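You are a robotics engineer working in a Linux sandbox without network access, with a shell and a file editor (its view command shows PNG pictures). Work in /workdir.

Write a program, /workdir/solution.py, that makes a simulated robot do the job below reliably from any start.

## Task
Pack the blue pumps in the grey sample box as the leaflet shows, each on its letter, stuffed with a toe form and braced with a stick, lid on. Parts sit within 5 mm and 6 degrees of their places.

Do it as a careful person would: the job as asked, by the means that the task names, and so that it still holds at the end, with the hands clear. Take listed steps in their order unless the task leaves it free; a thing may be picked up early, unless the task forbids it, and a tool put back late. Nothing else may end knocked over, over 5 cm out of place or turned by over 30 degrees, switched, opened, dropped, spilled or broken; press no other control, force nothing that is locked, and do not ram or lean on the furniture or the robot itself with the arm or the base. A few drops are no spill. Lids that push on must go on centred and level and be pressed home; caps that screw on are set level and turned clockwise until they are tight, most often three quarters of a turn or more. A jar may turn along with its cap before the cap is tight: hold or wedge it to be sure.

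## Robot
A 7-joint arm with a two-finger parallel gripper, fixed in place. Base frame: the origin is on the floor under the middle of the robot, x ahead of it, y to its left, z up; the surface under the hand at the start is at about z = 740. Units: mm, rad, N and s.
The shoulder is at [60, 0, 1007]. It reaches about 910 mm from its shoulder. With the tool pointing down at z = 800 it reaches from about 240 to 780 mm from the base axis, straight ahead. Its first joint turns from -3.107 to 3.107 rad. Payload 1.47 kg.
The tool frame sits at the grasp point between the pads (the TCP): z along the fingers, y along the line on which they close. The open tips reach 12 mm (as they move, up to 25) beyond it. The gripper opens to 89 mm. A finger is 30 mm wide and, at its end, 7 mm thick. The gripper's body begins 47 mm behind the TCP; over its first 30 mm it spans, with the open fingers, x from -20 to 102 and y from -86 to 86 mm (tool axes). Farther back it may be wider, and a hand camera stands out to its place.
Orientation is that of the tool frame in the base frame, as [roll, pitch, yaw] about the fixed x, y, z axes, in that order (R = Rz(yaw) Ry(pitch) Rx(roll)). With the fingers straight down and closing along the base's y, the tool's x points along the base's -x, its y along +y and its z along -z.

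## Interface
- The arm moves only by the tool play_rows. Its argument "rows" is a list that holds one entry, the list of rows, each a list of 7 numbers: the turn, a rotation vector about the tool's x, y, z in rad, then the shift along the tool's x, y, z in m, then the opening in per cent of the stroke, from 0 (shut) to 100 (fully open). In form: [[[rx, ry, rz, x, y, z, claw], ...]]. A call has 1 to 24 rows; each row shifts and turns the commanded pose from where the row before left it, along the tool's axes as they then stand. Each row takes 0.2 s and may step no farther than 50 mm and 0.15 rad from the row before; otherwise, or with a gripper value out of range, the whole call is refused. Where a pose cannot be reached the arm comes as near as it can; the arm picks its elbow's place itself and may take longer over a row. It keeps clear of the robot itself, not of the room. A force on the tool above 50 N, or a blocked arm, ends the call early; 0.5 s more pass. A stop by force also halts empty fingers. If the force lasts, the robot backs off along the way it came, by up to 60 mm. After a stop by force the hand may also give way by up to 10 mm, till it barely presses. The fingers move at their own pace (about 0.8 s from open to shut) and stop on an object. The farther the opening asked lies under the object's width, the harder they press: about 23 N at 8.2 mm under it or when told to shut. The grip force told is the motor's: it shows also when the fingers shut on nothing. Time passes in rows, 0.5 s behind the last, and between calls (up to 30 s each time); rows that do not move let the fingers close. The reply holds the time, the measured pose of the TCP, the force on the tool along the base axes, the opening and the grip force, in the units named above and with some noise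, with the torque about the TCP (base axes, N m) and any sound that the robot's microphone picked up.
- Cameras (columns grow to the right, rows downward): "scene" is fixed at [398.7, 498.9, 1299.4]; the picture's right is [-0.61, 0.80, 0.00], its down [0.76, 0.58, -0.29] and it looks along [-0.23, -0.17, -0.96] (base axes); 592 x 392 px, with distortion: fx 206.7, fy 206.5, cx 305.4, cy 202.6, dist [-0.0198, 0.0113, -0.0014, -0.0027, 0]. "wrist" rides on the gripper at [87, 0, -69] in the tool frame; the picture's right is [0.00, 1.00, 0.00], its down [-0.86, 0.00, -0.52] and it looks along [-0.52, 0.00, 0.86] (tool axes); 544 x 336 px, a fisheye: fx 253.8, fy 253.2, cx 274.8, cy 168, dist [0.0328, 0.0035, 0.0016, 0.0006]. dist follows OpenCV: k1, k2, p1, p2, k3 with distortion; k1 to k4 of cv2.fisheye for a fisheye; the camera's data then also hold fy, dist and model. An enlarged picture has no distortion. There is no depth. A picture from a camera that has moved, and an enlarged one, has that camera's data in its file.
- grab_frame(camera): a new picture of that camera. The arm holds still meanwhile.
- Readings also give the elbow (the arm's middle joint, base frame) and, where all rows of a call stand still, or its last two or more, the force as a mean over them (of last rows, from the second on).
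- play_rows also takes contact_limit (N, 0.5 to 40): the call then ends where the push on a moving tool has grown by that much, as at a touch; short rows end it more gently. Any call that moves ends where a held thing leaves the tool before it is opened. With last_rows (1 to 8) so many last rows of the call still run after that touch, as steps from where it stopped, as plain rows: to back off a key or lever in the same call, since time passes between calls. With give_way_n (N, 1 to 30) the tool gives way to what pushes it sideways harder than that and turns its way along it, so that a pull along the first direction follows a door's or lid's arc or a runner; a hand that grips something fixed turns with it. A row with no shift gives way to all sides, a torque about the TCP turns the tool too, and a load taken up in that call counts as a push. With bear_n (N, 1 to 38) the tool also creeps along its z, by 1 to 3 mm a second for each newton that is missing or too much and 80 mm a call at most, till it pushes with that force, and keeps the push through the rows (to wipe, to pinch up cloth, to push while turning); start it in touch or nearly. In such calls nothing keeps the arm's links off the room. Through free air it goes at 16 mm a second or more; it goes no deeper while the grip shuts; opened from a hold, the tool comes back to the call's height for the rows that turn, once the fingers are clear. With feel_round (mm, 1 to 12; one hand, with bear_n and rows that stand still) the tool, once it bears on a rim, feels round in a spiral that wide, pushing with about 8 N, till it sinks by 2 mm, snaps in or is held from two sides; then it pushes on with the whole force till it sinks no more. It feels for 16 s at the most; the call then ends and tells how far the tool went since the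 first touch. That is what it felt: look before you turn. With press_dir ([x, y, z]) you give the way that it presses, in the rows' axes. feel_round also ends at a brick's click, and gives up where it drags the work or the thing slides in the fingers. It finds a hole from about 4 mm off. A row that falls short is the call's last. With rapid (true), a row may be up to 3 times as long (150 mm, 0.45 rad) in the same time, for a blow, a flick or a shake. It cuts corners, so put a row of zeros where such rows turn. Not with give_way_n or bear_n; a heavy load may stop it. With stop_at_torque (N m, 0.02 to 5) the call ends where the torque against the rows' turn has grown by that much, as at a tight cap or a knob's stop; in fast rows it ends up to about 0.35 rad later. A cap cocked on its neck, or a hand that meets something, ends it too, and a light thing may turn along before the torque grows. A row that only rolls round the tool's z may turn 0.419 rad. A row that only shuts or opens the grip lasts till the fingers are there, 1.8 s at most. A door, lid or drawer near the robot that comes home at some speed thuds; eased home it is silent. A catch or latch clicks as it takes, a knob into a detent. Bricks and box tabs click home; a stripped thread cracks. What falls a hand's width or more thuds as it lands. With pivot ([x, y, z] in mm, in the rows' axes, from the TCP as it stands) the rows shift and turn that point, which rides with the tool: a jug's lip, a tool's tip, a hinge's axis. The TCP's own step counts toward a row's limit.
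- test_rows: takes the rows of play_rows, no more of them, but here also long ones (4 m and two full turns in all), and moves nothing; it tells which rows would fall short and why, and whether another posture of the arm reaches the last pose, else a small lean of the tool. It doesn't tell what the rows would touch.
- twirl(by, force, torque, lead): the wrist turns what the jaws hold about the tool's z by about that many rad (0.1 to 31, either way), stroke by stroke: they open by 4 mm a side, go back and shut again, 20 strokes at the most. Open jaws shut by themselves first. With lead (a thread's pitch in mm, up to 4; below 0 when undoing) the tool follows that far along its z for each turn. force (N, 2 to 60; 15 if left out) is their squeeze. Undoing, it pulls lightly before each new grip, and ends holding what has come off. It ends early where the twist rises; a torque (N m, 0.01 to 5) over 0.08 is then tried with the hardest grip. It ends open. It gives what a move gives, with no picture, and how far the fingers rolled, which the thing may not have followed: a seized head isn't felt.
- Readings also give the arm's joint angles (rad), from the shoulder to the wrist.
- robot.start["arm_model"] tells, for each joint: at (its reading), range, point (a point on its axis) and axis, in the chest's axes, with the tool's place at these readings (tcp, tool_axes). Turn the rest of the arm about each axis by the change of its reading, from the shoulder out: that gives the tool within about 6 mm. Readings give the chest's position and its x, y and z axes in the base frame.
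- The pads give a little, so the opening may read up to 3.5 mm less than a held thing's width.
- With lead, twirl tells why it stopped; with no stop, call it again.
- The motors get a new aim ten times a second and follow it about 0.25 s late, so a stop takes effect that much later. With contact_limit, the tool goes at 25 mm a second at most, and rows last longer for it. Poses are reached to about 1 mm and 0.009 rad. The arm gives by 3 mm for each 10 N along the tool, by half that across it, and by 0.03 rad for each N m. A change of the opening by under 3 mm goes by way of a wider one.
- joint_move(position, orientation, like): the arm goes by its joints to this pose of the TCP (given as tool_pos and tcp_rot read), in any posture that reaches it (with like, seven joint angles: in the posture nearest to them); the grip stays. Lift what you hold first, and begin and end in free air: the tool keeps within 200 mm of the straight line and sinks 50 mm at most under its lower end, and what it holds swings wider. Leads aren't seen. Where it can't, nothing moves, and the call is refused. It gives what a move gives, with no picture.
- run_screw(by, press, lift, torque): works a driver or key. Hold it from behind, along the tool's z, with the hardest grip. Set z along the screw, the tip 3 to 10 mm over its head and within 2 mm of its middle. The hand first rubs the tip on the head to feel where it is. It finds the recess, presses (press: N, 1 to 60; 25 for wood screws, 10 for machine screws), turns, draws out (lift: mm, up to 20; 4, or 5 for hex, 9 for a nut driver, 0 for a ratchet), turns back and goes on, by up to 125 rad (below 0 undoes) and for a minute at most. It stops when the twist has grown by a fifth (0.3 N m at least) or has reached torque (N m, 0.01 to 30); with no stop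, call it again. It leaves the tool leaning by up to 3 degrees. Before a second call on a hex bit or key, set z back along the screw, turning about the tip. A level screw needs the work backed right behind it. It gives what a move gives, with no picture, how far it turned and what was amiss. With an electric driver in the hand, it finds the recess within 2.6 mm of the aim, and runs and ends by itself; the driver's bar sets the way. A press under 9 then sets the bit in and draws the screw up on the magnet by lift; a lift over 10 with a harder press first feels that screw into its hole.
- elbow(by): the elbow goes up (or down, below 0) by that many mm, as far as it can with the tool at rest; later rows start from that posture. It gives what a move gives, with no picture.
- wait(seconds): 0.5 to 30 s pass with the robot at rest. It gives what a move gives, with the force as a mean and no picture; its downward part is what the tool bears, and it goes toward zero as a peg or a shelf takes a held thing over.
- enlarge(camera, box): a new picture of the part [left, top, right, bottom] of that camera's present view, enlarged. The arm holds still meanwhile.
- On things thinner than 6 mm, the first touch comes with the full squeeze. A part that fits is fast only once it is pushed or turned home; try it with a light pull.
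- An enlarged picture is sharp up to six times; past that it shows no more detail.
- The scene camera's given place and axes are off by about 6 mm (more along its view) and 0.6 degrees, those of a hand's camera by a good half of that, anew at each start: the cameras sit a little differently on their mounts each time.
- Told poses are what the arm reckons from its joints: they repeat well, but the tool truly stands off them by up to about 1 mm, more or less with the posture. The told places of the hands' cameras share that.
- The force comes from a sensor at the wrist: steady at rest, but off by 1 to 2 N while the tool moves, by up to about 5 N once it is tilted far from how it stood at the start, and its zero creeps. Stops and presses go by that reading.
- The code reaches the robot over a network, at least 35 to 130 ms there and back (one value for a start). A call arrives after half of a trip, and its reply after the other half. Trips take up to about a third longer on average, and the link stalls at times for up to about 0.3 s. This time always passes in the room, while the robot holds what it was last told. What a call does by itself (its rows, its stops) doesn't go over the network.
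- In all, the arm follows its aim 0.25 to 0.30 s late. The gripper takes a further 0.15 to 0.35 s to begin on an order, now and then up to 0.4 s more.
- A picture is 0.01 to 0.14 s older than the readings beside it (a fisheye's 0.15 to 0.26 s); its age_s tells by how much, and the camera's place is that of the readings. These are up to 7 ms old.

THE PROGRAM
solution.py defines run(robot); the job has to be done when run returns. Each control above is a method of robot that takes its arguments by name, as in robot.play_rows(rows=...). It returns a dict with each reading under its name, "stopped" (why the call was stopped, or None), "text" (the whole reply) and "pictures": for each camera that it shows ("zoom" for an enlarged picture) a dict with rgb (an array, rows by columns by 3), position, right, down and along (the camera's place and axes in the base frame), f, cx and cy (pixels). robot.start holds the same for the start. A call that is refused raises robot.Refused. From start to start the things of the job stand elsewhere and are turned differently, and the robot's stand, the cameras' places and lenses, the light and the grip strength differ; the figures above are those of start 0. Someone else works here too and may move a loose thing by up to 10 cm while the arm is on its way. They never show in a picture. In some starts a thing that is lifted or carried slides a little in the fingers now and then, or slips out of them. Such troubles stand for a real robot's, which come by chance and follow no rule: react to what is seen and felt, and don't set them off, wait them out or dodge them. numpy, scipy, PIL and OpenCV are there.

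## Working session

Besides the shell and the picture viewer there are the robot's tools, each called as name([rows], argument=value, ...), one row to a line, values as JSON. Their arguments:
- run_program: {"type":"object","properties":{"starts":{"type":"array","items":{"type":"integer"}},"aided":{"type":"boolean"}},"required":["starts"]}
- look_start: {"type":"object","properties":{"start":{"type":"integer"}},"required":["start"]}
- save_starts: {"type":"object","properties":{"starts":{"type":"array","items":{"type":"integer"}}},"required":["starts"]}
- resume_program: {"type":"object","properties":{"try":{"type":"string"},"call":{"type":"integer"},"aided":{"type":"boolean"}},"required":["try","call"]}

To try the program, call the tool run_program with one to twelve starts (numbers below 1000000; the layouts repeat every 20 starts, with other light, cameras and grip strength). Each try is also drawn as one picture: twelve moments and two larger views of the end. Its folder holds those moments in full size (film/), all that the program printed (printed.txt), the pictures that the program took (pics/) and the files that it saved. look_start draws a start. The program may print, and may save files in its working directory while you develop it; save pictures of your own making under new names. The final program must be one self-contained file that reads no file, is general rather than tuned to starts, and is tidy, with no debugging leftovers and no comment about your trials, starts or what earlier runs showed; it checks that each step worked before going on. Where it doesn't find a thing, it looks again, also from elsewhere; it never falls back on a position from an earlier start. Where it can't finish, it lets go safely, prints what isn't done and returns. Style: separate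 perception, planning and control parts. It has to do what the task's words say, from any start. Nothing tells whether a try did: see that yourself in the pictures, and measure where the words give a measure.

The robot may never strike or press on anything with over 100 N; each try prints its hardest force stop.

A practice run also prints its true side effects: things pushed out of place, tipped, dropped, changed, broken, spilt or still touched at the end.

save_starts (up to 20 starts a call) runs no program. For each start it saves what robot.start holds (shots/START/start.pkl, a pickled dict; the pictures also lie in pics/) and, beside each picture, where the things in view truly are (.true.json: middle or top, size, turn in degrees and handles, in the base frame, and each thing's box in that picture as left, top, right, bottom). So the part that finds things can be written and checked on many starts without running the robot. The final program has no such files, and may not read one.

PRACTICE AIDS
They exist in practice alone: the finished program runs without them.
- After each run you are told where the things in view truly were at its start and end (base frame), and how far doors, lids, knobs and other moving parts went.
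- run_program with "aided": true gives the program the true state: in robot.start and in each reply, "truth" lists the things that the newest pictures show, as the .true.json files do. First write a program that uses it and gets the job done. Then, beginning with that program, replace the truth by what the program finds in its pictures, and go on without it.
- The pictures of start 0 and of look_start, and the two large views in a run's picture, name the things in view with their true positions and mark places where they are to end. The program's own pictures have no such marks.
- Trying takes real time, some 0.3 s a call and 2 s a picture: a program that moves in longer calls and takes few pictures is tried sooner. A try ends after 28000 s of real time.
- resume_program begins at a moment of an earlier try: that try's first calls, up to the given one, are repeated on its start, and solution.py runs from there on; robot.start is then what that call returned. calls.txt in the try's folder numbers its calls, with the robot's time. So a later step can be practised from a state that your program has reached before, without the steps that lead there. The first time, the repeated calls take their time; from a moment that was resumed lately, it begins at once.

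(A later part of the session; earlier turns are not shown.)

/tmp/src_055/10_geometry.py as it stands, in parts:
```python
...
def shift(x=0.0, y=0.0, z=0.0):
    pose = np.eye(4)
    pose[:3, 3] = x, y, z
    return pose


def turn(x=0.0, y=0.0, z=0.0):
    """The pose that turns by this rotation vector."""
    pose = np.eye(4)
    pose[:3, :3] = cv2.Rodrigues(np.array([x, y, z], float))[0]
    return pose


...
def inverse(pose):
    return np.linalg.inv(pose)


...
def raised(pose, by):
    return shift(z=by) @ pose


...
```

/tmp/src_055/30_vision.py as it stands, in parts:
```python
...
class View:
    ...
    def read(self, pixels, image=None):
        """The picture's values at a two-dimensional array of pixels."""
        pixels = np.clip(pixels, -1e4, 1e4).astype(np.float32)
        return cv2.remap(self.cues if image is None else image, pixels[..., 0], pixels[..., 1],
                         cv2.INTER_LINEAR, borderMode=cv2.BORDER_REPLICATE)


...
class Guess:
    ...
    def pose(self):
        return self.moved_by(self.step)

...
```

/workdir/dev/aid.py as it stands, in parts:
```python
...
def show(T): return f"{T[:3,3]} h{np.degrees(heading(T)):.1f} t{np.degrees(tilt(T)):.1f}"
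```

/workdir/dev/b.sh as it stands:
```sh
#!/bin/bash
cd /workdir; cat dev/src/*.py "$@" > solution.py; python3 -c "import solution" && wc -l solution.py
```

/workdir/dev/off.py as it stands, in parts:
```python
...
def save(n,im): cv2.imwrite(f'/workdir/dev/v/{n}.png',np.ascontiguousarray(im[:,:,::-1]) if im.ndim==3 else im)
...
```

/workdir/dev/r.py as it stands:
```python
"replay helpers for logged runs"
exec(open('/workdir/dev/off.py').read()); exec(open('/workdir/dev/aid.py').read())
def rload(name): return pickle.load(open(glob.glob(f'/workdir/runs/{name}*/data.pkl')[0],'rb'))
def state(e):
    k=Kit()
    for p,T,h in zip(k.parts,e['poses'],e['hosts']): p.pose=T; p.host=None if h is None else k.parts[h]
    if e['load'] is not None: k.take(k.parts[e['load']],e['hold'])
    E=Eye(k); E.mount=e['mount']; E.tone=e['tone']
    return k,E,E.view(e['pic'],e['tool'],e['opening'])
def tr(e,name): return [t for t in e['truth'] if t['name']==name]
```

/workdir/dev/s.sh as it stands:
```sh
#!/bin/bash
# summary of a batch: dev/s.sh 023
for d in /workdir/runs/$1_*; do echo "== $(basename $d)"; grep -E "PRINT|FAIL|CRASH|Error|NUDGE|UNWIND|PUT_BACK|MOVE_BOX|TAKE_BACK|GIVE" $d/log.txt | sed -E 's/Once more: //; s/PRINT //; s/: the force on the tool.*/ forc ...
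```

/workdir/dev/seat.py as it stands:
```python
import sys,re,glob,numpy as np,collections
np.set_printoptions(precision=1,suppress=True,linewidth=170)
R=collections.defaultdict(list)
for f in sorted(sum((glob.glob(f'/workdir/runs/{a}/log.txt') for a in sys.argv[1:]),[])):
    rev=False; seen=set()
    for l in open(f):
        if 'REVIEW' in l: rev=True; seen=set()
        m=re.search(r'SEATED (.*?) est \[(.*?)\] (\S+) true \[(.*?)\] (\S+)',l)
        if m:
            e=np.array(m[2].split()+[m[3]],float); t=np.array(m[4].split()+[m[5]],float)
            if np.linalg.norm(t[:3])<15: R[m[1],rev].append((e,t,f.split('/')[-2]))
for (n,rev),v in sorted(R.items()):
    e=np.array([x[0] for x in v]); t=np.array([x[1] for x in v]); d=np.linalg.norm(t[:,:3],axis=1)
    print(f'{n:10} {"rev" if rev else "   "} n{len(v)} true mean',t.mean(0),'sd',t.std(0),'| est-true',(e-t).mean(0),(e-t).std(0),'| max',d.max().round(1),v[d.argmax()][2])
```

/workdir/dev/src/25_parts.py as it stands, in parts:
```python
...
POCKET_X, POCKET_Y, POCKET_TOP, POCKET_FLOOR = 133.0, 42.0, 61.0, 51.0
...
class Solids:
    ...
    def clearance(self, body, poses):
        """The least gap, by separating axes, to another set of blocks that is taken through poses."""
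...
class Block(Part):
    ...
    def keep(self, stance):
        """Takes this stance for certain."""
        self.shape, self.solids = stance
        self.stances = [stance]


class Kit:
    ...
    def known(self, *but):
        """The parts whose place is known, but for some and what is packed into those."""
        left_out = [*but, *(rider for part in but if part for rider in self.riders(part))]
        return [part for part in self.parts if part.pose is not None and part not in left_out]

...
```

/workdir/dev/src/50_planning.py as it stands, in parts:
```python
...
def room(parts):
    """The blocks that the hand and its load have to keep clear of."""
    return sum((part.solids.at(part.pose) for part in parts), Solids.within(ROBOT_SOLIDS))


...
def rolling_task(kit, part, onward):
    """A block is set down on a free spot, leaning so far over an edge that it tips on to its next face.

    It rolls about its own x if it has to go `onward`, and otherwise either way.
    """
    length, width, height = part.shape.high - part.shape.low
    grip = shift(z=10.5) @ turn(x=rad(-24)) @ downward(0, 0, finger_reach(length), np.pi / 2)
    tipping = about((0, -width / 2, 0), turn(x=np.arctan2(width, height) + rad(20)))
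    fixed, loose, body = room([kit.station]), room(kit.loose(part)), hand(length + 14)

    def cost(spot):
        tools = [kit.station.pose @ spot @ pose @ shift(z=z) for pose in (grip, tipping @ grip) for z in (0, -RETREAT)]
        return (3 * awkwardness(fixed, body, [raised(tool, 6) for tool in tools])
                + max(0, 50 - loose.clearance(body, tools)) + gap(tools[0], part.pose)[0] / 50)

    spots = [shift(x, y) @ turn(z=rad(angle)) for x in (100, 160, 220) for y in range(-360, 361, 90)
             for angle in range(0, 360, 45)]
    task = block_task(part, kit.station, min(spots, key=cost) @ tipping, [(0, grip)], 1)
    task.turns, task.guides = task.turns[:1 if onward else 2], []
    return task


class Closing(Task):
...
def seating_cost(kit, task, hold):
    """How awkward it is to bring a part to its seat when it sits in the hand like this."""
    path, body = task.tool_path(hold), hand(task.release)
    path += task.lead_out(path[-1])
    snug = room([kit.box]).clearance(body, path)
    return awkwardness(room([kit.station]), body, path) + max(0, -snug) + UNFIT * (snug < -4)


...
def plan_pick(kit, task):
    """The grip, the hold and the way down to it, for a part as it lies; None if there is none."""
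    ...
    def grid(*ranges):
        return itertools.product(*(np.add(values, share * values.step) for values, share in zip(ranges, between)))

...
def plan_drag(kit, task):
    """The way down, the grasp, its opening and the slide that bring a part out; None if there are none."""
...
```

```bash
cd /workdir; grep -E "shut|held thing left|refit" runs/061_start161/log.txt | grep -v PRINT | cut -c1-120 | head -48; export OMP_NUM_THREADS=1 OPENBLAS_NUM_THREADS=1 && cat > /tmp/a.py <<'E'
exec(open('/workdir/dev/r.py').read())
D=rload('061_start161'); ims=[]
for i in (15,21,27,35,41,49):
    ims.append(cv2.resize(np.asarray(D[i]['pic']['rgb'])[110:290,150:400],None,fx=1.8,fy=1.8,interpolation=cv2.INTER_CUBIC))
save('a',grid(ims,3))
E
python3 /tmp/a.py
```

```text
[652|307]   shut 50.0
[658|310]   #15 refit sachet OK m0.71 n76 c0.60 (1.9,3.9,0.5,-5.9|t7/180) dh [ 2.4  0.8 -1.5] [2.7 7.1 4.5]
[667|313]   STOP row 6: the held thing left the tool; the comman F [ 1.1  0.3 -1.1] w 0.0
[698|332]   shut 50.0
[704|335]   #21 refit sachet OK m0.55 n114 c0.21 (-2.0,1.0,-8.8,-86.4|t0/90) dh [-0.  -0.4  2.3] [ 0.  -0.1 -0.4]
[709|337]   STOP row 10: the held thing left the tool; the comma F [-0.1  0.2 -0.2] w 0.0
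[736|355]   shut 50.0
[743|358]   #27 refit sachet OK m0.50 n68 c0.47 (0.8,-1.7,-1.8,-0.3|t1/180) dh [-0.2  0.4  2.4] [-0.2 -0.5 -0.3]
[752|362]   #28 refit sachet OK m0.47 n78 c0.71 (0.1,4.6,6.9,0.5|t82/98) dh [ 0.2  0.1 -2.8] [-0.1  0.6  0.4]
[756|364]   #29 refit sachet OK m0.69 n75 c0.75 (-0.1,4.3,7.6,-2.0|t84/98) dh [ 0.7  0.1 -0.1] [-0.1  2.   0. ]
[797|387]   shut 50.0
[803|390]   #35 refit sachet OK m0.60 n101 c0.21 (-2.0,-0.1,-7.6,81.8|t8/90) dh [2.9 0.4 0.1] [0.2 8.4 0.5]
[808|392]   STOP row 11: the held thing left the tool; the comma F [0.  0.2 0. ] w 0.0
[836|410]   shut 50.0
[842|413]   #41 refit sachet OK m0.40 n69 c0.45 (0.9,-1.4,-1.3,0.8|t0/180) dh [ 0. -0.  2.] [ 0.   0.  -0.4]
[852|418]   #42 refit sachet OK m0.50 n82 c0.74 (-0.1,4.4,6.6,6.4|t82/98) dh [ 0.   0.3 -2.1] [-0.2  0.1  0.3]
[857|420]   #43 refit sachet OK m0.70 n75 c0.74 (-0.6,5.0,7.4,4.2|t85/99) dh [ 1.1 -0.2  0.1] [0.3 3.2 0.1]
[900|444]   shut 50.0
[906|447]   #49 refit sachet OK m0.58 n101 c0.18 (-1.1,-1.6,-7.9,-10.7|t0/90) dh [-0.  -0.4  1.7] [-0.1 -0.1  0.5]
[918|452]   #50 refit sachet OK m0.68 n87 c0.54 (0.8,12.6,-3.1,-0.1|t48/42) dh [0.  0.7 0. ] [ 0.2  0.1 -0.1]
[923|454]   #51 refit sachet OK m0.66 n101 c0.52 (1.8,13.1,-3.9,-0.1|t48/42) dh [-0.2  0.4  0.6] [-0.4 -0.5 -0.2]
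[963|475]   shut 50.0
[969|478]   #57 refit sachet OK m0.63 n111 c0.57 (0.3,3.3,-2.1,0.2|t1/0) dh [0.3 0.1 2.6] [-0.2  0.9 -0.2]
[981|483]   #58 refit sachet OK m0.57 n111 c0.61 (0.1,3.5,8.3,-0.8|t81/81) dh [-0.3  0.1 -3.5] [-0.4 -0.8  0.2]
[986|485]   #59 refit sachet OK m0.68 n101 c0.62 (-1.0,5.5,7.3,5.2|t83/81) dh [ 0.4 -0.   2.1] [ 0.8  1.3 -0.5]
[1019|500]   shut 50.0
[1023|502]   STOP row 9: the held thing left the tool; the comman F [-0.1  2.1  0.2] w 0.0
[1057|521]   shut 50.0
[1063|524]   #68 refit sachet OK m0.52 n115 c0.20 (2.9,-0.9,-8.6,89.0|t0/90) dh [-0.  -0.   2.1] [-0.1 -0.1 -0.4]
[1075|529]   #69 refit sachet OK m0.62 n87 c0.94 (0.2,12.4,-4.6,-0.1|t48/138) dh [ 0.  -0.4  0.6] [-0.   0.   0.1]
[1080|531]   #70 refit sachet OK m0.73 n111 c0.86 (0.0,12.7,-6.0,0.4|t48/138) dh [0.  0.2 0.7] [0. 0. 0.]
[1120|552]   shut 50.0
[1126|555]   #76 refit sachet OK m0.68 n82 c0.71 (-0.7,8.1,1.0,0.3|t10/180) dh [ 3.5 -1.2 -2.2] [-0.9 10.1 -0.5]
[1138|560]   #77 refit sachet OK m0.46 n80 c0.78 (0.2,3.4,7.4,0.6|t72/108) dh [-3.4  1.5  0.9] [  0.5 -10.    1. ]
[1144|562]   #78 refit sachet OK m0.66 n69 c0.75 (-0.2,4.6,10.4,-3.8|t90/98) dh [ 2.4 -0.  -0.3] [0.8 7.5 0.3]
[1212|598]   shut 50.0
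[1218|601]   #89 refit sachet OK m0.60 n99 c0.21 (-1.5,0.4,-8.6,-61.8|t0/90) dh [-0.  -0.8  2.2] [ 0.2 -0.1 -0.2]
[1230|606]   #90 refit sachet OK m0.63 n90 c0.55 (0.1,9.6,-13.6,1.2|t33/43) dh [-5.7  0.9 11.7] [ -0.9 -14.3  -2. ]
[1286|632]   shut 50.0
[1292|635]   #96 refit sachet OK m0.59 n101 c0.24 (-2.8,0.2,-8.7,-55.7|t0/90) dh [ 0.  -1.   2.3] [ 0.4  0.1 -0.5]
[1304|640]   #97 refit sachet OK m0.63 n89 c0.53 (0.1,13.1,-5.0,-1.1|t48/43) dh [-0.1  0.6  0.6] [-0.4 -0.2  0.5]
[1308|642]   #98 refit sachet OK m0.74 n111 c0.52 (1.0,12.6,-5.2,-1.0|t48/42) dh [-0.   0.4  0.2] [-0.1 -0.1 -0. ]
[1347|663]   shut 50.0
[1353|666]   #104 refit sachet OK m0.55 n113 c0.54 (-0.4,-0.6,0.3,-0.4|t1/0) dh [ 0.3 -0.1  1. ] [0.4 0.9 0.1]
[1360|670]   #105 refit sachet OK m0.73 n113 c0.69 (-0.4,-0.3,0.7,0.1|t1/1) dh [-0.3  0.3 -0.8] [-0.4 -0.8 -0. ]
[1364|672]   #106 refit sachet OK m0.84 n111 c0.54 (-0.9,-0.7,0.4,-0.2|t1/1) dh [ 0.2 -0.1  0.4] [0.1 0.7 0.2]
```

View /workdir/dev/v/a.png

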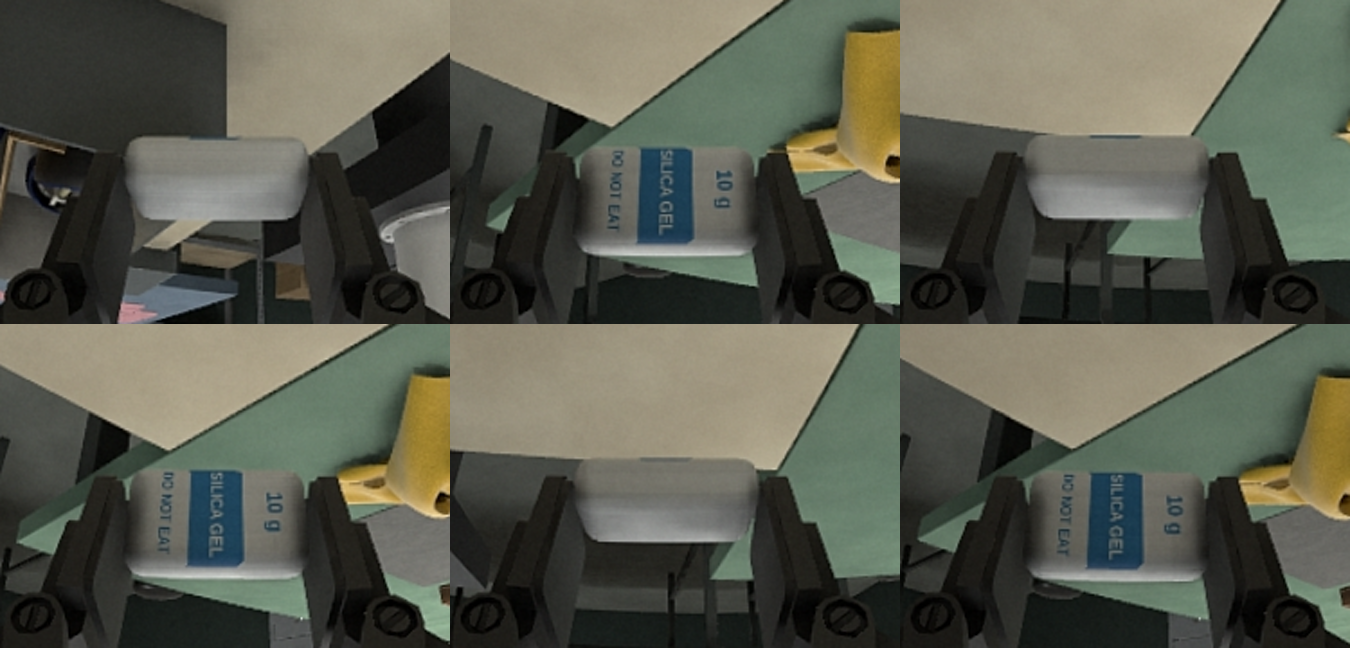

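```bash
cd /workdir && sed -i 's/grip = shift(z=10.5) @ turn(x=rad(-24))/grip = shift(z=9) @ turn(x=rad(-24))/' dev/src/50_planning.py && dev/b.sh dev/log.py && export OMP_NUM_THREADS=1 OPENBLAS_NUM_THREADS=1 && cat > /tmp/a.py <<'E'
exec(open('/workdir/dev/r.py').read())
import time
rng=np.random.default_rng(0); res={}
for d in sorted(glob.glob('runs/055_*')):
    D=rload(d[5:]); e=[e for e in D if e['load']==9][0]
    for trial in range(3):
        k,E,v=state(e); k.load=None; b=(k.carton,k.sachet)[trial%2]
        if trial%2: k.carton.host=k.box; k.carton.pose=k.box.pose@shift(POCKET_X,POCKET_Y,POCKET_FLOOR)
        b.keep(b.tipped[rng.integers(3)])
        while 1:
            b.pose=k.station.pose@shift(rng.uniform(80,400),rng.uniform(200,420)*(1,-1)[trial%2])@turn(z=rng.uniform(0,6.3))
            if room(k.known(b)).clearance(b.solids,[raised(b.pose,10)])>4: break
        t0=time.time(); t=rolling_task(k,b,trial==2)
        r='pick' if plan_pick(k,t) else 'drag' if plan_drag(k,t) else 'NONE'
        res.setdefault(r,[]).append(round(time.time()-t0))
        if r=='NONE': print(d,b.name,(b.shape.high-b.shape.low).round(),show(inverse(k.station.pose)@b.pose),round(seating_cost(k,t,inverse(t.grips[0][1]))))
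print(res)
E
python3 /tmp/a.py
```

```text
2417 solution.py
runs/055_start161 carton [51. 24. 29.] [399.1 415.8   0. ] h-112.5 t0.0 4
runs/055_start173 carton [51. 29. 24.] [378.9 278.7   0. ] h-153.7 t0.0 5
runs/055_start173 carton [51. 29. 24.] [364.9 250.    0. ] h-135.1 t0.0 5
runs/055_start180 carton [51. 24. 29.] [376.7 296.9   0. ] h-15.4 t0.0 4
runs/055_start181 carton [29. 24. 51.] [376.8 412.9   0. ] h5.3 t0.0 1
runs/055_start182 carton [51. 29. 24.] [377.9 208.9   0. ] h-95.8 t0.0 5
runs/055_start183 carton [51. 24. 29.] [276.6 206.2   0. ] h-100.4 t0.0 4
runs/055_start184 carton [51. 29. 24.] [345.5 202.2   0. ] h131.8 t0.0 5
runs/055_start187 carton [51. 29. 24.] [312.3 219.3   0. ] h142.6 t0.0 5
{'pick': [0, 0, 0, 0, 0, 0, 0, 0, 0, 0, 0], 'drag': [4, 3, 3, 2, 3, 3, 3, 3, 8, 4, 3, 3, 3, 3, 6, 3], 'NONE': [0, 19, 0, 0, 19, 0, 0, 24, 0]}
```

run_program(starts=[190,191,192,193,194,195,196,197,198,199,200,201], aided=true)

```text
start 190: the program ran to its end; ended at 684 s after 313 calls; force stops 0; side effects: none; picture: runs/062_start190/film.png
truly, at the start (base frame, mm): sample box middle [361.0, 354.0, 787.0], turned -46.0 degrees; sample box lid middle [152.0, 554.0, 756.0], turned 49.0 degrees; box divider middle [268.0, 236.0, 775.0], turned -44.0 degrees; left blue pump middle [553.0, 109.0, 781.0], turned -135.0 degrees; pulp toe form middle [561.0, 221.0, 755.0], turned -127.0 degrees; shoe stick middle [640.0, 240.0, 759.0], turned -140.0 degrees; right blue pump middle [481.0, 52.0, 781.0], turned -134.0 degrees; pulp toe form middle [632.0, 145.0, 755.0], turned -135.0 degrees; shoe stick middle [673.0, 267.0, 759.0], turned -140.0 degrees; drying sachet middle [747.0, 150.0, 748.0], turned -30.0 degrees; heel tip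 carton middle [299.0, 707.0, 752.0], turned -166.0 degrees
truly, at the end (base frame, mm): sample box middle [361.0, 355.0, 787.0], turned -46.0 degrees; sample box lid middle [362.0, 354.0, 820.0], turned -46.0 degrees; leaflet middle [510.0, 510.0, 963.0], turned -45.0 degrees; stick rest middle [657.0, 254.0, 750.0], turned -50.0 degrees
truly, parts that move: pink shoebox right inner wall turns from 90 (shut) to 0 (open) degrees: 0 at the start, 0 to 0 on the way, 0 at the end; pink shoebox right wall top turns from 90 (shut) to 0 (open) degrees: 0 at the start, 0 to 0 on the way, 0 at the end

start 191: the program ran to its end; ended at 296 s after 141 calls; force stops 0; side effects: none; picture: runs/062_start191/film.png
truly, at the start (base frame, mm): sample box middle [414.0, 93.0, 787.0], turned -97.0 degrees; sample box lid middle [402.0, 425.0, 756.0], turned -8.0 degrees; box divider middle [250.0, 100.0, 775.0], turned -88.0 degrees; left blue pump middle [368.0, -214.0, 781.0], turned -180.0 degrees; pulp toe form middle [530.0, -140.0, 755.0], turned 175.0 degrees; shoe stick middle [612.0, -207.0, 759.0], turned -174.0 degrees; right blue pump middle [263.0, -227.0, 781.0], turned 179.0 degrees; pulp toe form middle [452.0, -176.0, 755.0], turned -165.0 degrees; shoe stick middle [654.0, -202.0, 759.0], turned -174.0 degrees; drying sachet middle [531.0, -266.0, 748.0], turned -125.0 degrees; heel tip carton middle [651.0, 378.0, 752.0], turned -166.0 degrees; flannel middle [356.0, -493.0, 757.0], its own corners [[250.0, -478.0, 742.0], [340.0, -531.0, 742.0], [458.0, -521.0, 741.0], [380.0, -429.0, 741.0]], 23% lying open; stick rest middle [632.0, -205.0, 750.0], turned -84.0 degrees
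truly, at the end (base frame, mm): sample box middle [411.0, 123.0, 787.0], turned -95.0 degrees; sample box lid middle [402.0, 425.0, 756.0], turned -8.0 degrees; box divider middle [413.0, 147.0, 777.0], turned 85.0 degrees; left blue pump middle [454.0, 142.0, 783.0], turned 175.0 degrees; pulp toe form middle [439.0, -192.0, 755.0], turned 176.0 degrees; shoe stick middle [612.0, -207.0, 759.0], turned -174.0 degrees; right blue pump middle [362.0, 149.0, 783.0], turned -5.0 degrees; pulp toe form middle [450.0, 86.0, 763.0], turned 176.0 degrees; shoe stick middle [654.0, -202.0, 759.0], turned -174.0 degrees; drying sachet middle [531.0, -266.0, 748.0], turned -125.0 degrees; heel tip carton middle [651.0, 378.0, 752.0], turned -166.0 degrees; stick rest middle [632.0, -205.0, 750.0], turned -84.0 degrees; leaflet middle [622.0, 100.0, 963.0], turned -90.0 degrees; flannel middle [356.0, -493.0, 757.0], its own corners [[250.0, -478.0, 742.0], [340.0, -531.0, 742.0], [458.0, -521.0, 741.0], [380.0, -429.0, 741.0]], 23% lying open

start 192: the program ran to its end; ended at 740 s after 324 calls; force stops 0; side effects: none; picture: runs/062_start192/film.png
truly, at the start (base frame, mm): sample box middle [370.0, 357.0, 787.0], turned -41.0 degrees; sample box lid middle [126.0, 592.0, 756.0], turned 48.0 degrees; box divider middle [247.0, 264.0, 775.0], turned -46.0 degrees; left blue pump middle [553.0, 109.0, 781.0], turned -135.0 degrees; pulp toe form middle [572.0, 232.0, 755.0], turned -134.0 degrees; shoe stick middle [716.0, 201.0, 759.0], turned -128.0 degrees; right blue pump middle [478.0, 37.0, 781.0], turned -134.0 degrees; pulp toe form middle [632.0, 156.0, 755.0], turned -143.0 degrees; shoe stick middle [742.0, 235.0, 759.0],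 turned -128.0 degrees; drying sachet middle [694.0, 99.0, 748.0], turned -46.0 degrees; heel tip carton middle [332.0, 695.0, 752.0], turned -147.0 degrees; leaflet middle [510.0, 510.0, 963.0], turned -45.0 degrees
truly, at the end (base frame, mm): sample box middle [367.0, 359.0, 787.0], turned -41.0 degrees; sample box lid middle [365.0, 361.0, 820.0], turned -41.0 degrees; leaflet middle [510.0, 510.0, 963.0], turned -45.0 degrees; stick rest middle [729.0, 218.0, 750.0], turned -38.0 degrees
truly, parts that move: pink shoebox right inner wall turns from 90 (shut) to 0 (open) degrees: 0 at the start, 0 to 0 on the way, 0 at the end; pink shoebox right wall top turns from 90 (shut) to 0 (open) degrees: 0 at the start, 0 to 0 on the way, 0 at the end

start 193: the program ran to its end; ended at 687 s after 316 calls; force stops 0; side effects: none; picture: runs/062_start193/film.png
truly, at the start (base frame, mm): sample box middle [364.0, 359.0, 787.0], turned -49.0 degrees; sample box lid middle [120.0, 587.0, 756.0], turned 37.0 degrees; box divider middle [208.0, 290.0, 775.0], turned -43.0 degrees; left blue pump middle [553.0, 109.0, 781.0], turned -135.0 degrees; pulp toe form middle [559.0, 227.0, 755.0], turned -135.0 degrees; shoe stick middle [641.0, 233.0, 759.0], turned -137.0 degrees; right blue pump middle [469.0, 29.0, 781.0], turned -134.0 degrees; pulp toe form middle [635.0, 147.0, 755.0], turned -136.0 degrees; shoe stick middle [672.0, 262.0, 759.0], turned -137.0 degrees; drying sachet middle [695.0, 94.0, 748.0], turned -52.0 degrees; heel tip carton middle [321.0, 718.0, 752.0], turned -126.0 degrees; leaflet middle [510.0, 510.0, 963.0], turned -45.0 degrees
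truly, at the end (base frame, mm): sample box middle [363.0, 361.0, 787.0], turned -49.0 degrees; sample box lid middle [361.0, 362.0, 820.0], turned -49.0 degrees; leaflet middle [510.0, 510.0, 963.0], turned -45.0 degrees; stick rest middle [657.0, 248.0, 750.0], turned -47.0 degrees
truly, parts that move: pink shoebox right inner wall turns from 90 (shut) to 0 (open) degrees: 0 at the start, 0 to 0 on the way, 0 at the end; pink shoebox right wall top turns from 90 (shut) to 0 (open) degrees: 0 at the start, 0 to 0 on the way, 0 at the end

start 194: the program ran to its end; ended at 720 s after 338 calls; force stops 0; side effects: none; picture: runs/062_start194/film.png
truly, at the start (base frame, mm): sample box middle [348.0, 372.0, 787.0], turned -44.0 degrees; sample box lid middle [129.0, 587.0, 756.0], turned 47.0 degrees; box divider middle [247.0, 273.0, 775.0], turned -45.0 degrees; left blue pump middle [553.0, 109.0, 781.0], turned -135.0 degrees; pulp toe form middle [542.0, 247.0, 755.0], turned -123.0 degrees; shoe stick middle [679.0, 234.0, 759.0], turned -144.0 degrees; right blue pump middle [475.0, 43.0, 781.0], turned -135.0 degrees; pulp toe form middle [612.0, 173.0, 755.0], turned -140.0 degrees; shoe stick middle [713.0, 258.0, 759.0], turned -144.0 degrees; drying sachet middle [682.0, 114.0, 748.0], turned -47.0 degrees; heel tip carton middle [287.0, 743.0, 752.0], turned -118.0 degrees; leaflet middle [510.0, 510.0, 963.0], turned -45.0 degrees
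truly, at the end (base frame, mm): sample box middle [345.0, 375.0, 787.0], turned -45.0 degrees; sample box lid middle [345.0, 377.0, 820.0], turned -45.0 degrees; leaflet middle [510.0, 510.0, 963.0], turned -45.0 degrees; stick rest middle [696.0, 246.0, 750.0], turned -54.0 degrees
truly, parts that move: pink shoebox right inner wall turns from 90 (shut) to 0 (open) degrees: 0 at the start, 0 to 0 on the way, 0 at the end; pink shoebox right wall top turns from 90 (shut) to 0 (open) degrees: 0 at the start, 0 to 0 on the way, 0 at the end

start 195: the program ran to its end; ended at 709 s after 316 calls; force stops 0; side effects: none; picture: runs/062_start195/film.png
truly, at the start (base frame, mm): sample box middle [364.0, 357.0, 787.0], turned -44.0 degrees; sample box lid middle [146.0, 537.0, 756.0], turned 44.0 degrees; box divider middle [257.0, 251.0, 775.0], turned -48.0 degrees; left blue pump middle [550.0, 111.0, 781.0], turned -135.0 degrees; pulp toe form middle [560.0, 251.0, 755.0], turned -147.0 degrees; shoe stick middle [665.0, 263.0, 759.0], turned -142.0 degrees; right blue pump middle [473.0, 41.0, 781.0], turned -132.0 degrees; pulp toe form middle [638.0, 147.0, 755.0], turned -131.0 degrees; shoe stick middle [698.0, 289.0, 759.0], turned -142.0 degrees; drying sachet middle [713.0, 116.0, 748.0], turned -27.0 degrees; heel tip carton middle [297.0, 696.0, 752.0], turned -123.0 degrees; leaflet middle [510.0, 510.0, 963.0], turned -45.0 degrees
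truly, at the end (base frame, mm): sample box middle [362.0, 359.0, 787.0], turned -45.0 degrees; sample box lid middle [361.0, 361.0, 820.0], turned -45.0 degrees; leaflet middle [510.0, 510.0, 963.0], turned -45.0 degrees; stick rest middle [682.0, 276.0, 750.0], turned -52.0 degrees
truly, parts that move: pink shoebox right inner wall turns from 90 (shut) to 0 (open) degrees: 0 at the start, 0 to 0 on the way, 0 at the end; pink shoebox right wall top turns from 90 (shut) to 0 (open) degrees: 0 at the start, 0 to 0 on the way, 0 at the end

start 196: the program ran to its end; ended at 667 s after 305 calls; force stops 0; side effects: none; picture: runs/062_start196/film.png
truly, at the start (base frame, mm): sample box middle [505.0, 15.0, 787.0], turned -90.0 degrees; sample box lid middle [486.0, 314.0, 756.0], turned -6.0 degrees; box divider middle [361.0, 6.0, 775.0], turned -89.0 degrees; left blue pump middle [468.0, -314.0, 781.0], turned -180.0 degrees; pulp toe form middle [575.0, -245.0, 755.0], turned -170.0 degrees; shoe stick middle [666.0, -283.0, 759.0], turned 161.0 degrees; right blue pump middle [379.0, -314.0, 781.0], turned -180.0 degrees; pulp toe form middle [562.0, -329.0, 755.0], turned -180.0 degrees; shoe stick middle [706.0, -297.0, 759.0], turned 161.0 degrees; drying sachet middle [550.0, -403.0, 748.0], turned -69.0 degrees; heel tip carton middle [744.0, 319.0, 752.0], turned 160.0 degrees; flannel middle [456.0, -593.0, 757.0], its own corners [[350.0, -578.0, 742.0], [440.0, -631.0, 742.0], [558.0, -621.0, 741.0], [480.0, -529.0, 741.0]], 23% lying open; stick rest middle [685.0, -290.0, 750.0], turned -109.0 degrees
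truly, at the end (base frame, mm): sample box middle [505.0, 20.0, 787.0], turned -89.0 degrees; sample box lid middle [505.0, 20.0, 820.0], turned -89.0 degrees; leaflet middle [722.0, 0.0, 963.0], turned -90.0 degrees; stick rest middle [686.0, -290.0, 750.0], turned -108.0 degrees
truly, parts that move: pink shoebox right inner wall turns from 90 (shut) to 0 (open) degrees: 0 at the start, 0 to 0 on the way, 0 at the end; pink shoebox right wall top turns from 90 (shut) to 0 (open) degrees: 0 at the start, 0 to 0 on the way, 0 at the end; pink shoebox right outer wall turns from 90 (shut) to 0 (open) degrees: -0 at the start, -0 to -0 on the way, -0 at the end

start 197: the program ran to its end; ended at 729 s after 340 calls; force stops 0; side effects: none; picture: runs/062_start197/film.png
truly, at the start (base frame, mm): sample box middle [373.0, 374.0, 787.0], turned -41.0 degrees; sample box lid middle [105.0, 599.0, 756.0], turned 47.0 degrees; box divider middle [275.0, 239.0, 775.0], turned -45.0 degrees; left blue pump middle [569.0, 106.0, 781.0], turned -135.0 degrees; pulp toe form middle [559.0, 252.0, 755.0], turned -148.0 degrees; shoe stick middle [684.0, 254.0, 759.0], turned -133.0 degrees; right blue pump middle [473.0, 50.0, 781.0], turned -134.0 degrees; pulp toe form middle [634.0, 197.0, 755.0], turned -118.0 degrees; shoe stick middle [713.0, 284.0, 759.0], turned -133.0 degrees; drying sachet middle [703.0, 125.0, 748.0], turned -53.0 degrees; heel tip carton middle [280.0, 738.0, 752.0], turned -107.0 degrees; leaflet middle [510.0, 510.0, 963.0], turned -45.0 degrees; stick rest middle [698.0, 269.0, 750.0], turned -43.0 degrees
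truly, at the end (base frame, mm): sample box middle [368.0, 378.0, 787.0], turned -42.0 degrees; sample box lid middle [370.0, 379.0, 820.0], turned -41.0 degrees; leaflet middle [510.0, 510.0, 963.0], turned -45.0 degrees; stick rest middle [698.0, 269.0, 750.0], turned -43.0 degrees
truly, parts that move: pink shoebox right inner wall turns from 90 (shut) to 0 (open) degrees: 0 at the start, 0 to 0 on the way, 0 at the end; pink shoebox right wall top turns from 90 (shut) to 0 (open) degrees: 0 at the start, 0 to 0 on the way, 0 at the end; pink shoebox right outer wall turns from 90 (shut) to 0 (open) degrees: -0 at the start, -0 to -0 on the way, -0 at the end

start 198: the program ran to its end; ended at 771 s after 353 calls; force stops 0; side effects: none; picture: runs/062_start198/film.png
truly, at the start (base frame, mm): sample box middle [363.0, 376.0, 787.0], turned -43.0 degrees; sample box lid middle [117.0, 581.0, 756.0], turned 48.0 degrees; box divider middle [235.0, 272.0, 775.0], turned -39.0 degrees; left blue pump middle [553.0, 109.0, 781.0], turned -135.0 degrees; pulp toe form middle [547.0, 248.0, 755.0], turned -132.0 degrees; shoe stick middle [681.0, 215.0, 759.0], turned -127.0 degrees; right blue pump middle [468.0, 38.0, 781.0], turned -137.0 degrees; pulp toe form middle [601.0, 188.0, 755.0], turned -134.0 degrees; shoe stick middle [706.0, 249.0, 759.0], turned -127.0 degrees; drying sachet middle [691.0, 94.0, 748.0], turned -61.0 degrees; heel tip carton middle [329.0, 699.0, 752.0], turned -109.0 degrees
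truly, at the end (base frame, mm): sample box middle [360.0, 379.0, 787.0], turned -43.0 degrees; sample box lid middle [360.0, 381.0, 820.0], turned -43.0 degrees; leaflet middle [510.0, 510.0, 963.0], turned -45.0 degrees; stick rest middle [693.0, 232.0, 750.0], turned -37.0 degrees
truly, parts that move: pink shoebox right inner wall turns from 90 (shut) to 0 (open) degrees: 0 at the start, 0 to 0 on the way, 0 at the end; pink shoebox right wall top turns from 90 (shut) to 0 (open) degrees: 0 at the start, 0 to 0 on the way, 0 at the end

start 199: the program ran to its end; ended at 742 s after 333 calls; force stops 0; side effects: none; picture: runs/062_start199/film.png
truly, at the start (base frame, mm): sample box middle [523.0, -2.0, 787.0], turned -94.0 degrees; sample box lid middle [495.0, 344.0, 756.0], turned -1.0 degrees; box divider middle [355.0, -35.0, 775.0], turned -90.0 degrees; left blue pump middle [473.0, -320.0, 781.0], turned 178.0 degrees; pulp toe form middle [561.0, -253.0, 755.0], turned 178.0 degrees; shoe stick middle [625.0, -357.0, 759.0], turned 179.0 degrees; right blue pump middle [360.0, -305.0, 781.0], turned -179.0 degrees; pulp toe form middle [558.0, -356.0, 755.0], turned -176.0 degrees; shoe stick middle [667.0, -358.0, 759.0], turned 179.0 degrees; drying sachet middle [556.0, -425.0, 748.0], turned -90.0 degrees; heel tip carton middle [710.0, 298.0, 752.0], turned -154.0 degrees
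truly, at the end (base frame, mm): sample box middle [524.0, 1.0, 787.0], turned -95.0 degrees; sample box lid middle [524.0, 2.0, 820.0], turned -95.0 degrees; leaflet middle [722.0, 0.0, 963.0], turned -90.0 degrees; stick rest middle [647.0, -357.0, 750.0], turned -91.0 degrees
truly, parts that move: pink shoebox right inner wall turns from 90 (shut) to 0 (open) degrees: 0 at the start, 0 to 0 on the way, 0 at the end; pink shoebox right wall top turns from 90 (shut) to 0 (open) degrees: 0 at the start, 0 to 0 on the way, 0 at the end; pink shoebox right outer wall turns from 90 (shut) to 0 (open) degrees: -0 at the start, -0 to -0 on the way, -0 at the end

start 200: the program ran to its end; ended at 770 s after 349 calls; force stops 0; side effects: none; picture: runs/062_start200/film.png
truly, at the start (base frame, mm): sample box middle [365.0, 390.0, 787.0], turned -45.0 degrees; sample box lid middle [126.0, 577.0, 756.0], turned 44.0 degrees; box divider middle [252.0, 272.0, 775.0], turned -44.0 degrees; left blue pump middle [553.0, 119.0, 781.0], turned -136.0 degrees; pulp toe form middle [548.0, 238.0, 755.0], turned -130.0 degrees; shoe stick middle [721.0, 229.0, 759.0], turned -96.0 degrees; right blue pump middle [487.0, 27.0, 781.0], turned -131.0 degrees; pulp toe form middle [630.0, 157.0, 755.0], turned -135.0 degrees; shoe stick middle [726.0, 271.0, 759.0], turned -96.0 degrees; drying sachet middle [700.0, 94.0, 748.0], turned -37.0 degrees; heel tip carton middle [300.0, 748.0, 752.0], turned -111.0 degrees
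truly, at the end (base frame, mm): sample box middle [365.0, 391.0, 787.0], turned -45.0 degrees; sample box lid middle [367.0, 391.0, 820.0], turned -45.0 degrees; leaflet middle [510.0, 510.0, 963.0], turned -45.0 degrees; stick rest middle [724.0, 250.0, 750.0], turned -6.0 degrees
truly, parts that move: pink shoebox right inner wall turns from 90 (shut) to 0 (open) degrees: 0 at the start, 0 to 0 on the way, 0 at the end; pink shoebox right wall top turns from 90 (shut) to 0 (open) degrees: 0 at the start, 0 to 0 on the way, 0 at the end; pink shoebox right outer wall turns from 90 (shut) to 0 (open) degrees: -0 at the start, -0 to -0 on the way, -0 at the end

start 201: the program ran to its end; ended at 447 s after 242 calls; force stops 0; side effects: bp right on the floor; picture: runs/062_start201/film.png
truly, at the start (base frame, mm): sample box middle [522.0, -7.0, 787.0], turned -90.0 degrees; sample box lid middle [501.0, 333.0, 756.0], turned 3.0 degrees; box divider middle [360.0, 45.0, 775.0], turned -93.0 degrees; left blue pump middle [468.0, -314.0, 781.0], turned -180.0 degrees; pulp toe form middle [559.0, -215.0, 755.0], turned -179.0 degrees; shoe stick middle [635.0, -359.0, 759.0], turned -166.0 degrees; right blue pump middle [364.0, -326.0, 781.0], turned 177.0 degrees; pulp toe form middle [556.0, -334.0, 755.0], turned -180.0 degrees; shoe stick middle [675.0, -349.0, 759.0], turned -166.0 degrees; drying sachet middle [547.0, -405.0, 748.0], turned -89.0 degrees; leaflet middle [722.0, 0.0, 963.0], turned -90.0 degrees
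truly, at the end (base frame, mm): sample box middle [522.0, -7.0, 787.0], turned -90.0 degrees; sample box lid middle [501.0, 333.0, 756.0], turned 3.0 degrees; box divider middle [522.0, 17.0, 777.0], turned 90.0 degrees; left blue pump middle [563.0, 17.0, 783.0], turned -180.0 degrees; pulp toe form middle [559.0, -215.0, 755.0], turned -179.0 degrees; shoe stick middle [635.0, -359.0, 759.0], turned -166.0 degrees; right blue pump middle [251.0, -357.0, 38.0], turned 36.0 degrees; pulp toe form middle [556.0, -334.0, 755.0], turned -180.0 degrees; shoe stick middle [675.0, -349.0, 759.0], turned -166.0 degrees; drying sachet middle [547.0, -405.0, 748.0], turned -89.0 degrees; heel tip carton middle [736.0, 248.0, 752.0], turned -162.0 degrees; size label middle [352.0, 650.0, 815.0], turned -90.0 degrees; label feeder middle [389.0, 650.0, 777.0], turned -90.0 degrees
```

```bash
cd /workdir && dev/s.sh 062 130 14; python3 dev/seat.py '062*' | grep rev | sed -E 's/\| est.*\|/|/'
```

```text
== 062_start190
[213|101] #26 refit toe form FAIL m0.25 n84 c0.63 (-2.8,-0.2,0.6,0.2|t0/0) dh [0. 0. 0.] [0. 0. 0.]
== 062_start191
[80|33] the box is not where it was.
[288|135] the arm falls short.
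[290|136] the arm falls short.
[291|137] the arm falls short.
[292|138] the arm falls short.
[293|139] the arm falls short.
[294|140] the arm falls short.
[296|141] the arm falls short.
[296|141] Not done: the toe form is not packed. Still out of the box: lid, stick, stick, carton, sac
[296|141] GIVE_UP 
== 062_start192
[215|100] #26 refit toe form FAIL m0.40 n92 c0.34 (-0.6,-0.2,-0.2,-0.1|t0/0) dh [0. 0. 0.] [0. 0. 0.]
[698|307] NUDGE_LID 
== 062_start193
[649|300] NUDGE_LID 
== 062_start194
[443|208] #52 still carton FAIL m0.00 n106 c0.04 (-52.7,31.6,0.0,-6.5|t0/0) fit(-52.2,35.1,0.0,-8.8|t0/0)
[443|208] the carton is not under the hand.
[459|213] the carton is not where it was.
[681|321] NUDGE_LID 
== 062_start195
[670|300] NUDGE_LID 
== 062_start196
[100|44] the left pump is not where it was.
[624|286] NUDGE_LID 
== 062_start197
[690|323] NUDGE_LID 
== 062_start198
[58|25] the divider is not where it was.
[264|128] UNWIND [ -98 -17 141 115 28 51 -111] -> [ 18 4 4 109 0 66 -114]
[501|229] #56 still carton FAIL m0.00 n89 c0.04 (-43.2,-43.5,0.0,-4.1|t0/0) fit(-43.1,-43.5,0.0,-4.0|t0/0)
[501|229] the carton is not under the hand.
[512|233] the carton is not where it was.
[732|337] NUDGE_LID 
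== 062_start199
[66|28] the divider does not sit well in the fingers.
[67|29] stopped in row 1: the held thing left the tool
[702|316] NUDGE_LID 
== 062_start200
[120|56] the left pump does not sit well in the fingers.
[124|57] PUT_BACK 
[730|332] NUDGE_LID 
== 062_start201
[156|74] #20 refit right pump FAIL m0.08 n181 c0.10 (104.0,-62.2,166.2,-87.8|t1/90) dh [0. 0. 0.] [0. 0. 0.]
[158|75] stopped in row 1: the held thing left the tool
[163|79] #21 locat right pump FAIL m0.03 n259 c0.11 (-35.3,-101.9,742.5,141.2|t0/70) 
[179|88] #24 locat right pump FAIL m0.04 n262 c0.19 (-35.3,-101.9,742.5,141.2|t0/70) 
[196|100] #28 locat right pump FAIL m0.00 n674 c0.01 (-35.3,-101.9,742.5,141.2|t0/70) 
[196|100] the right pump is not to be seen.
[208|104] #29 locat right pump FAIL m0.18 n224 c0.43 (-35.3,-101.9,742.5,141.2|t0/70) 
[213|107] #30 locat right pump FAIL m0.22 n123 c0.66 (-35.3,-101.9,742.5,141.2|t0/70) 
[230|117] #33 locat right pump FAIL m0.03 n419 c0.12 (-35.3,-101.9,742.5,141.2|t0/70) 
[248|130] #37 locat right pump FAIL m0.01 n69 c0.14 (-35.3,-101.9,742.5,141.2|t0/70) 
[248|130] the right pump is not to be seen.
[258|133] #38 locat right pump FAIL m0.17 n224 c0.42 (-35.3,-101.9,742.5,141.2|t0/70) 
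[263|136] #39 locat right pump FAIL m0.06 n133 c0.54 (-35.3,-101.9,742.5,141.2|t0/70) 
[279|145] #42 locat right pump FAIL m0.03 n509 c0.13 (-35.3,-101.9,742.5,141.2|t0/70) 
carton     rev n10 true mean [-0.5  0.8  1.   0.2] sd [1.1 0.5 0.  0.4] | max 2.9 062_start199
divider    rev n10 true mean [-0.3  0.4  0.   0.1] sd [0.5 0.7 0.  0.3] | max 2.0 062_start197
left pump  rev n10 true mean [0.2 1.2 0.5 0.2] sd [0.7 0.6 0.  0.4] | max 2.4 062_start199
right pump rev n10 true mean [0.5 0.1 0.5 0.1] sd [0.8 0.5 0.  0.5] | max 1.5 062_start198
sachet     rev n10 true mean [ 0.2 -0.5  1.   0.1] sd [0.9 1.1 0.  0.8] | max 2.6 062_start192
stick      rev n20 true mean [ 0.2 -0.3 -0.2 -0.6] sd [0.6 0.9 0.1 2.2] | max 2.2 062_start193
toe form   rev n20 true mean [ 1.   0.1 -0.5  0.6] sd [1.  0.8 0.  0.7] | max 3.7 062_start200
```

```bash
cd /workdir; awk -F'[][|]' '$2>255 && $2<320' runs/062_start191/log.txt | cut -c1-260 | head -80
```

```text
[257|121]   #33 locat toe form OK m0.72 n110 c0.93 (-0.9,-0.2,0.5,0.4|t0/0) 
[262|123]   #34 still toe form OK m0.77 n168 c0.52 (-0.9,-0.2,0.5,0.4|t0/0) fit(-0.7,-0.7,0.5,-0.4|t0/0)
[284|133]   #35 locat toe form OK m0.78 n68 c0.95 (-1.0,0.2,0.5,-0.5|t0/0) 
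[288|135] PRINT Once more: the arm falls short.
[288|135] FETCH toe form
[290|136] PRINT Once more: the arm falls short.
[290|136] FETCH toe form
[291|137] PRINT Once more: the arm falls short.
[291|137] FETCH toe form
[292|138] PRINT Once more: the arm falls short.
[292|138] FETCH toe form
[293|139] PRINT Once more: the arm falls short.
[293|139] FETCH toe form
[294|140] PRINT Once more: the arm falls short.
[294|140] FETCH toe form
[296|141] PRINT Once more: the arm falls short.
[296|141] PRINT Not done: the toe form is not packed. Still out of the box: lid, stick, stick, carton, sac
[296|141] GIVE_UP 
[296|141] END cpu 42
```

```bash
cd /workdir; awk -F'[][|]' '$2>125 && $2<175' runs/062_start201/log.txt | cut -c1-260 | head -70
```

```text
[128|58]   #16 refit left pump OK m0.62 n152 c0.59 (-1.0,-1.4,0.3,-0.7|t0/1) dh [ 0.1  0.1 -0.1] [-0.2  0.1 -0. ]
[128|58]   #16 track box OK m0.60 n81 c0.69 (-1.3,-1.5,0.0,0.2|t0/0) 
[137|63]   #17 track left pump OK m0.59 n212 c0.59 (-0.5,-1.1,-0.3,0.1|t0/0) 
[137|63] SEATED left pump est [-0.   1.   0.2] -0.1 true [-1.   0.5  0.5] 0.0
[137|63] FETCH right pump
[143|67]   #18 locat right pump OK m0.71 n220 c0.55 (-2.1,-1.0,-0.5,0.2|t0/0) 
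[146|69]   #19 still right pump OK m0.74 n210 c0.55 (-2.1,-1.0,-0.5,0.2|t0/0) fit(-1.7,-1.0,-0.5,-0.1|t0/0)
[150|71]   shut 5.9
[156|73]   SLIDE right pump [-77.2  75.6 125.6] at [ -14. -254.   24.] tilt 56
[156|73] DELIVER right pump
[156|74]   #20 refit right pump FAIL m0.08 n181 c0.10 (104.0,-62.2,166.2,-87.8|t1/90) dh [0. 0. 0.] [0. 0. 0.]
[158|75]   SLIDE right pump [ 93.6  41.2 721.5] at [ -44. -352. -698.] tilt 60
[158|75]   STOP row 1: the held thing left the tool; the comman F [-0.1 -0.2  0.3] w 0.0
[158|75] PRINT Once more: stopped in row 1: the held thing left the tool; the commanded pose is now the m
[159|76]   SLIDE right pump [5.8 3.3 4.2] at [ -47. -358. -702.] tilt 70
[163|79]   #21 locat right pump FAIL m0.03 n259 c0.11 (-35.3,-101.9,742.5,141.2|t0/70) 
[174|83]   short 2.6 0.008 q [ 11 -41 -10 149 -10  41   8]
```

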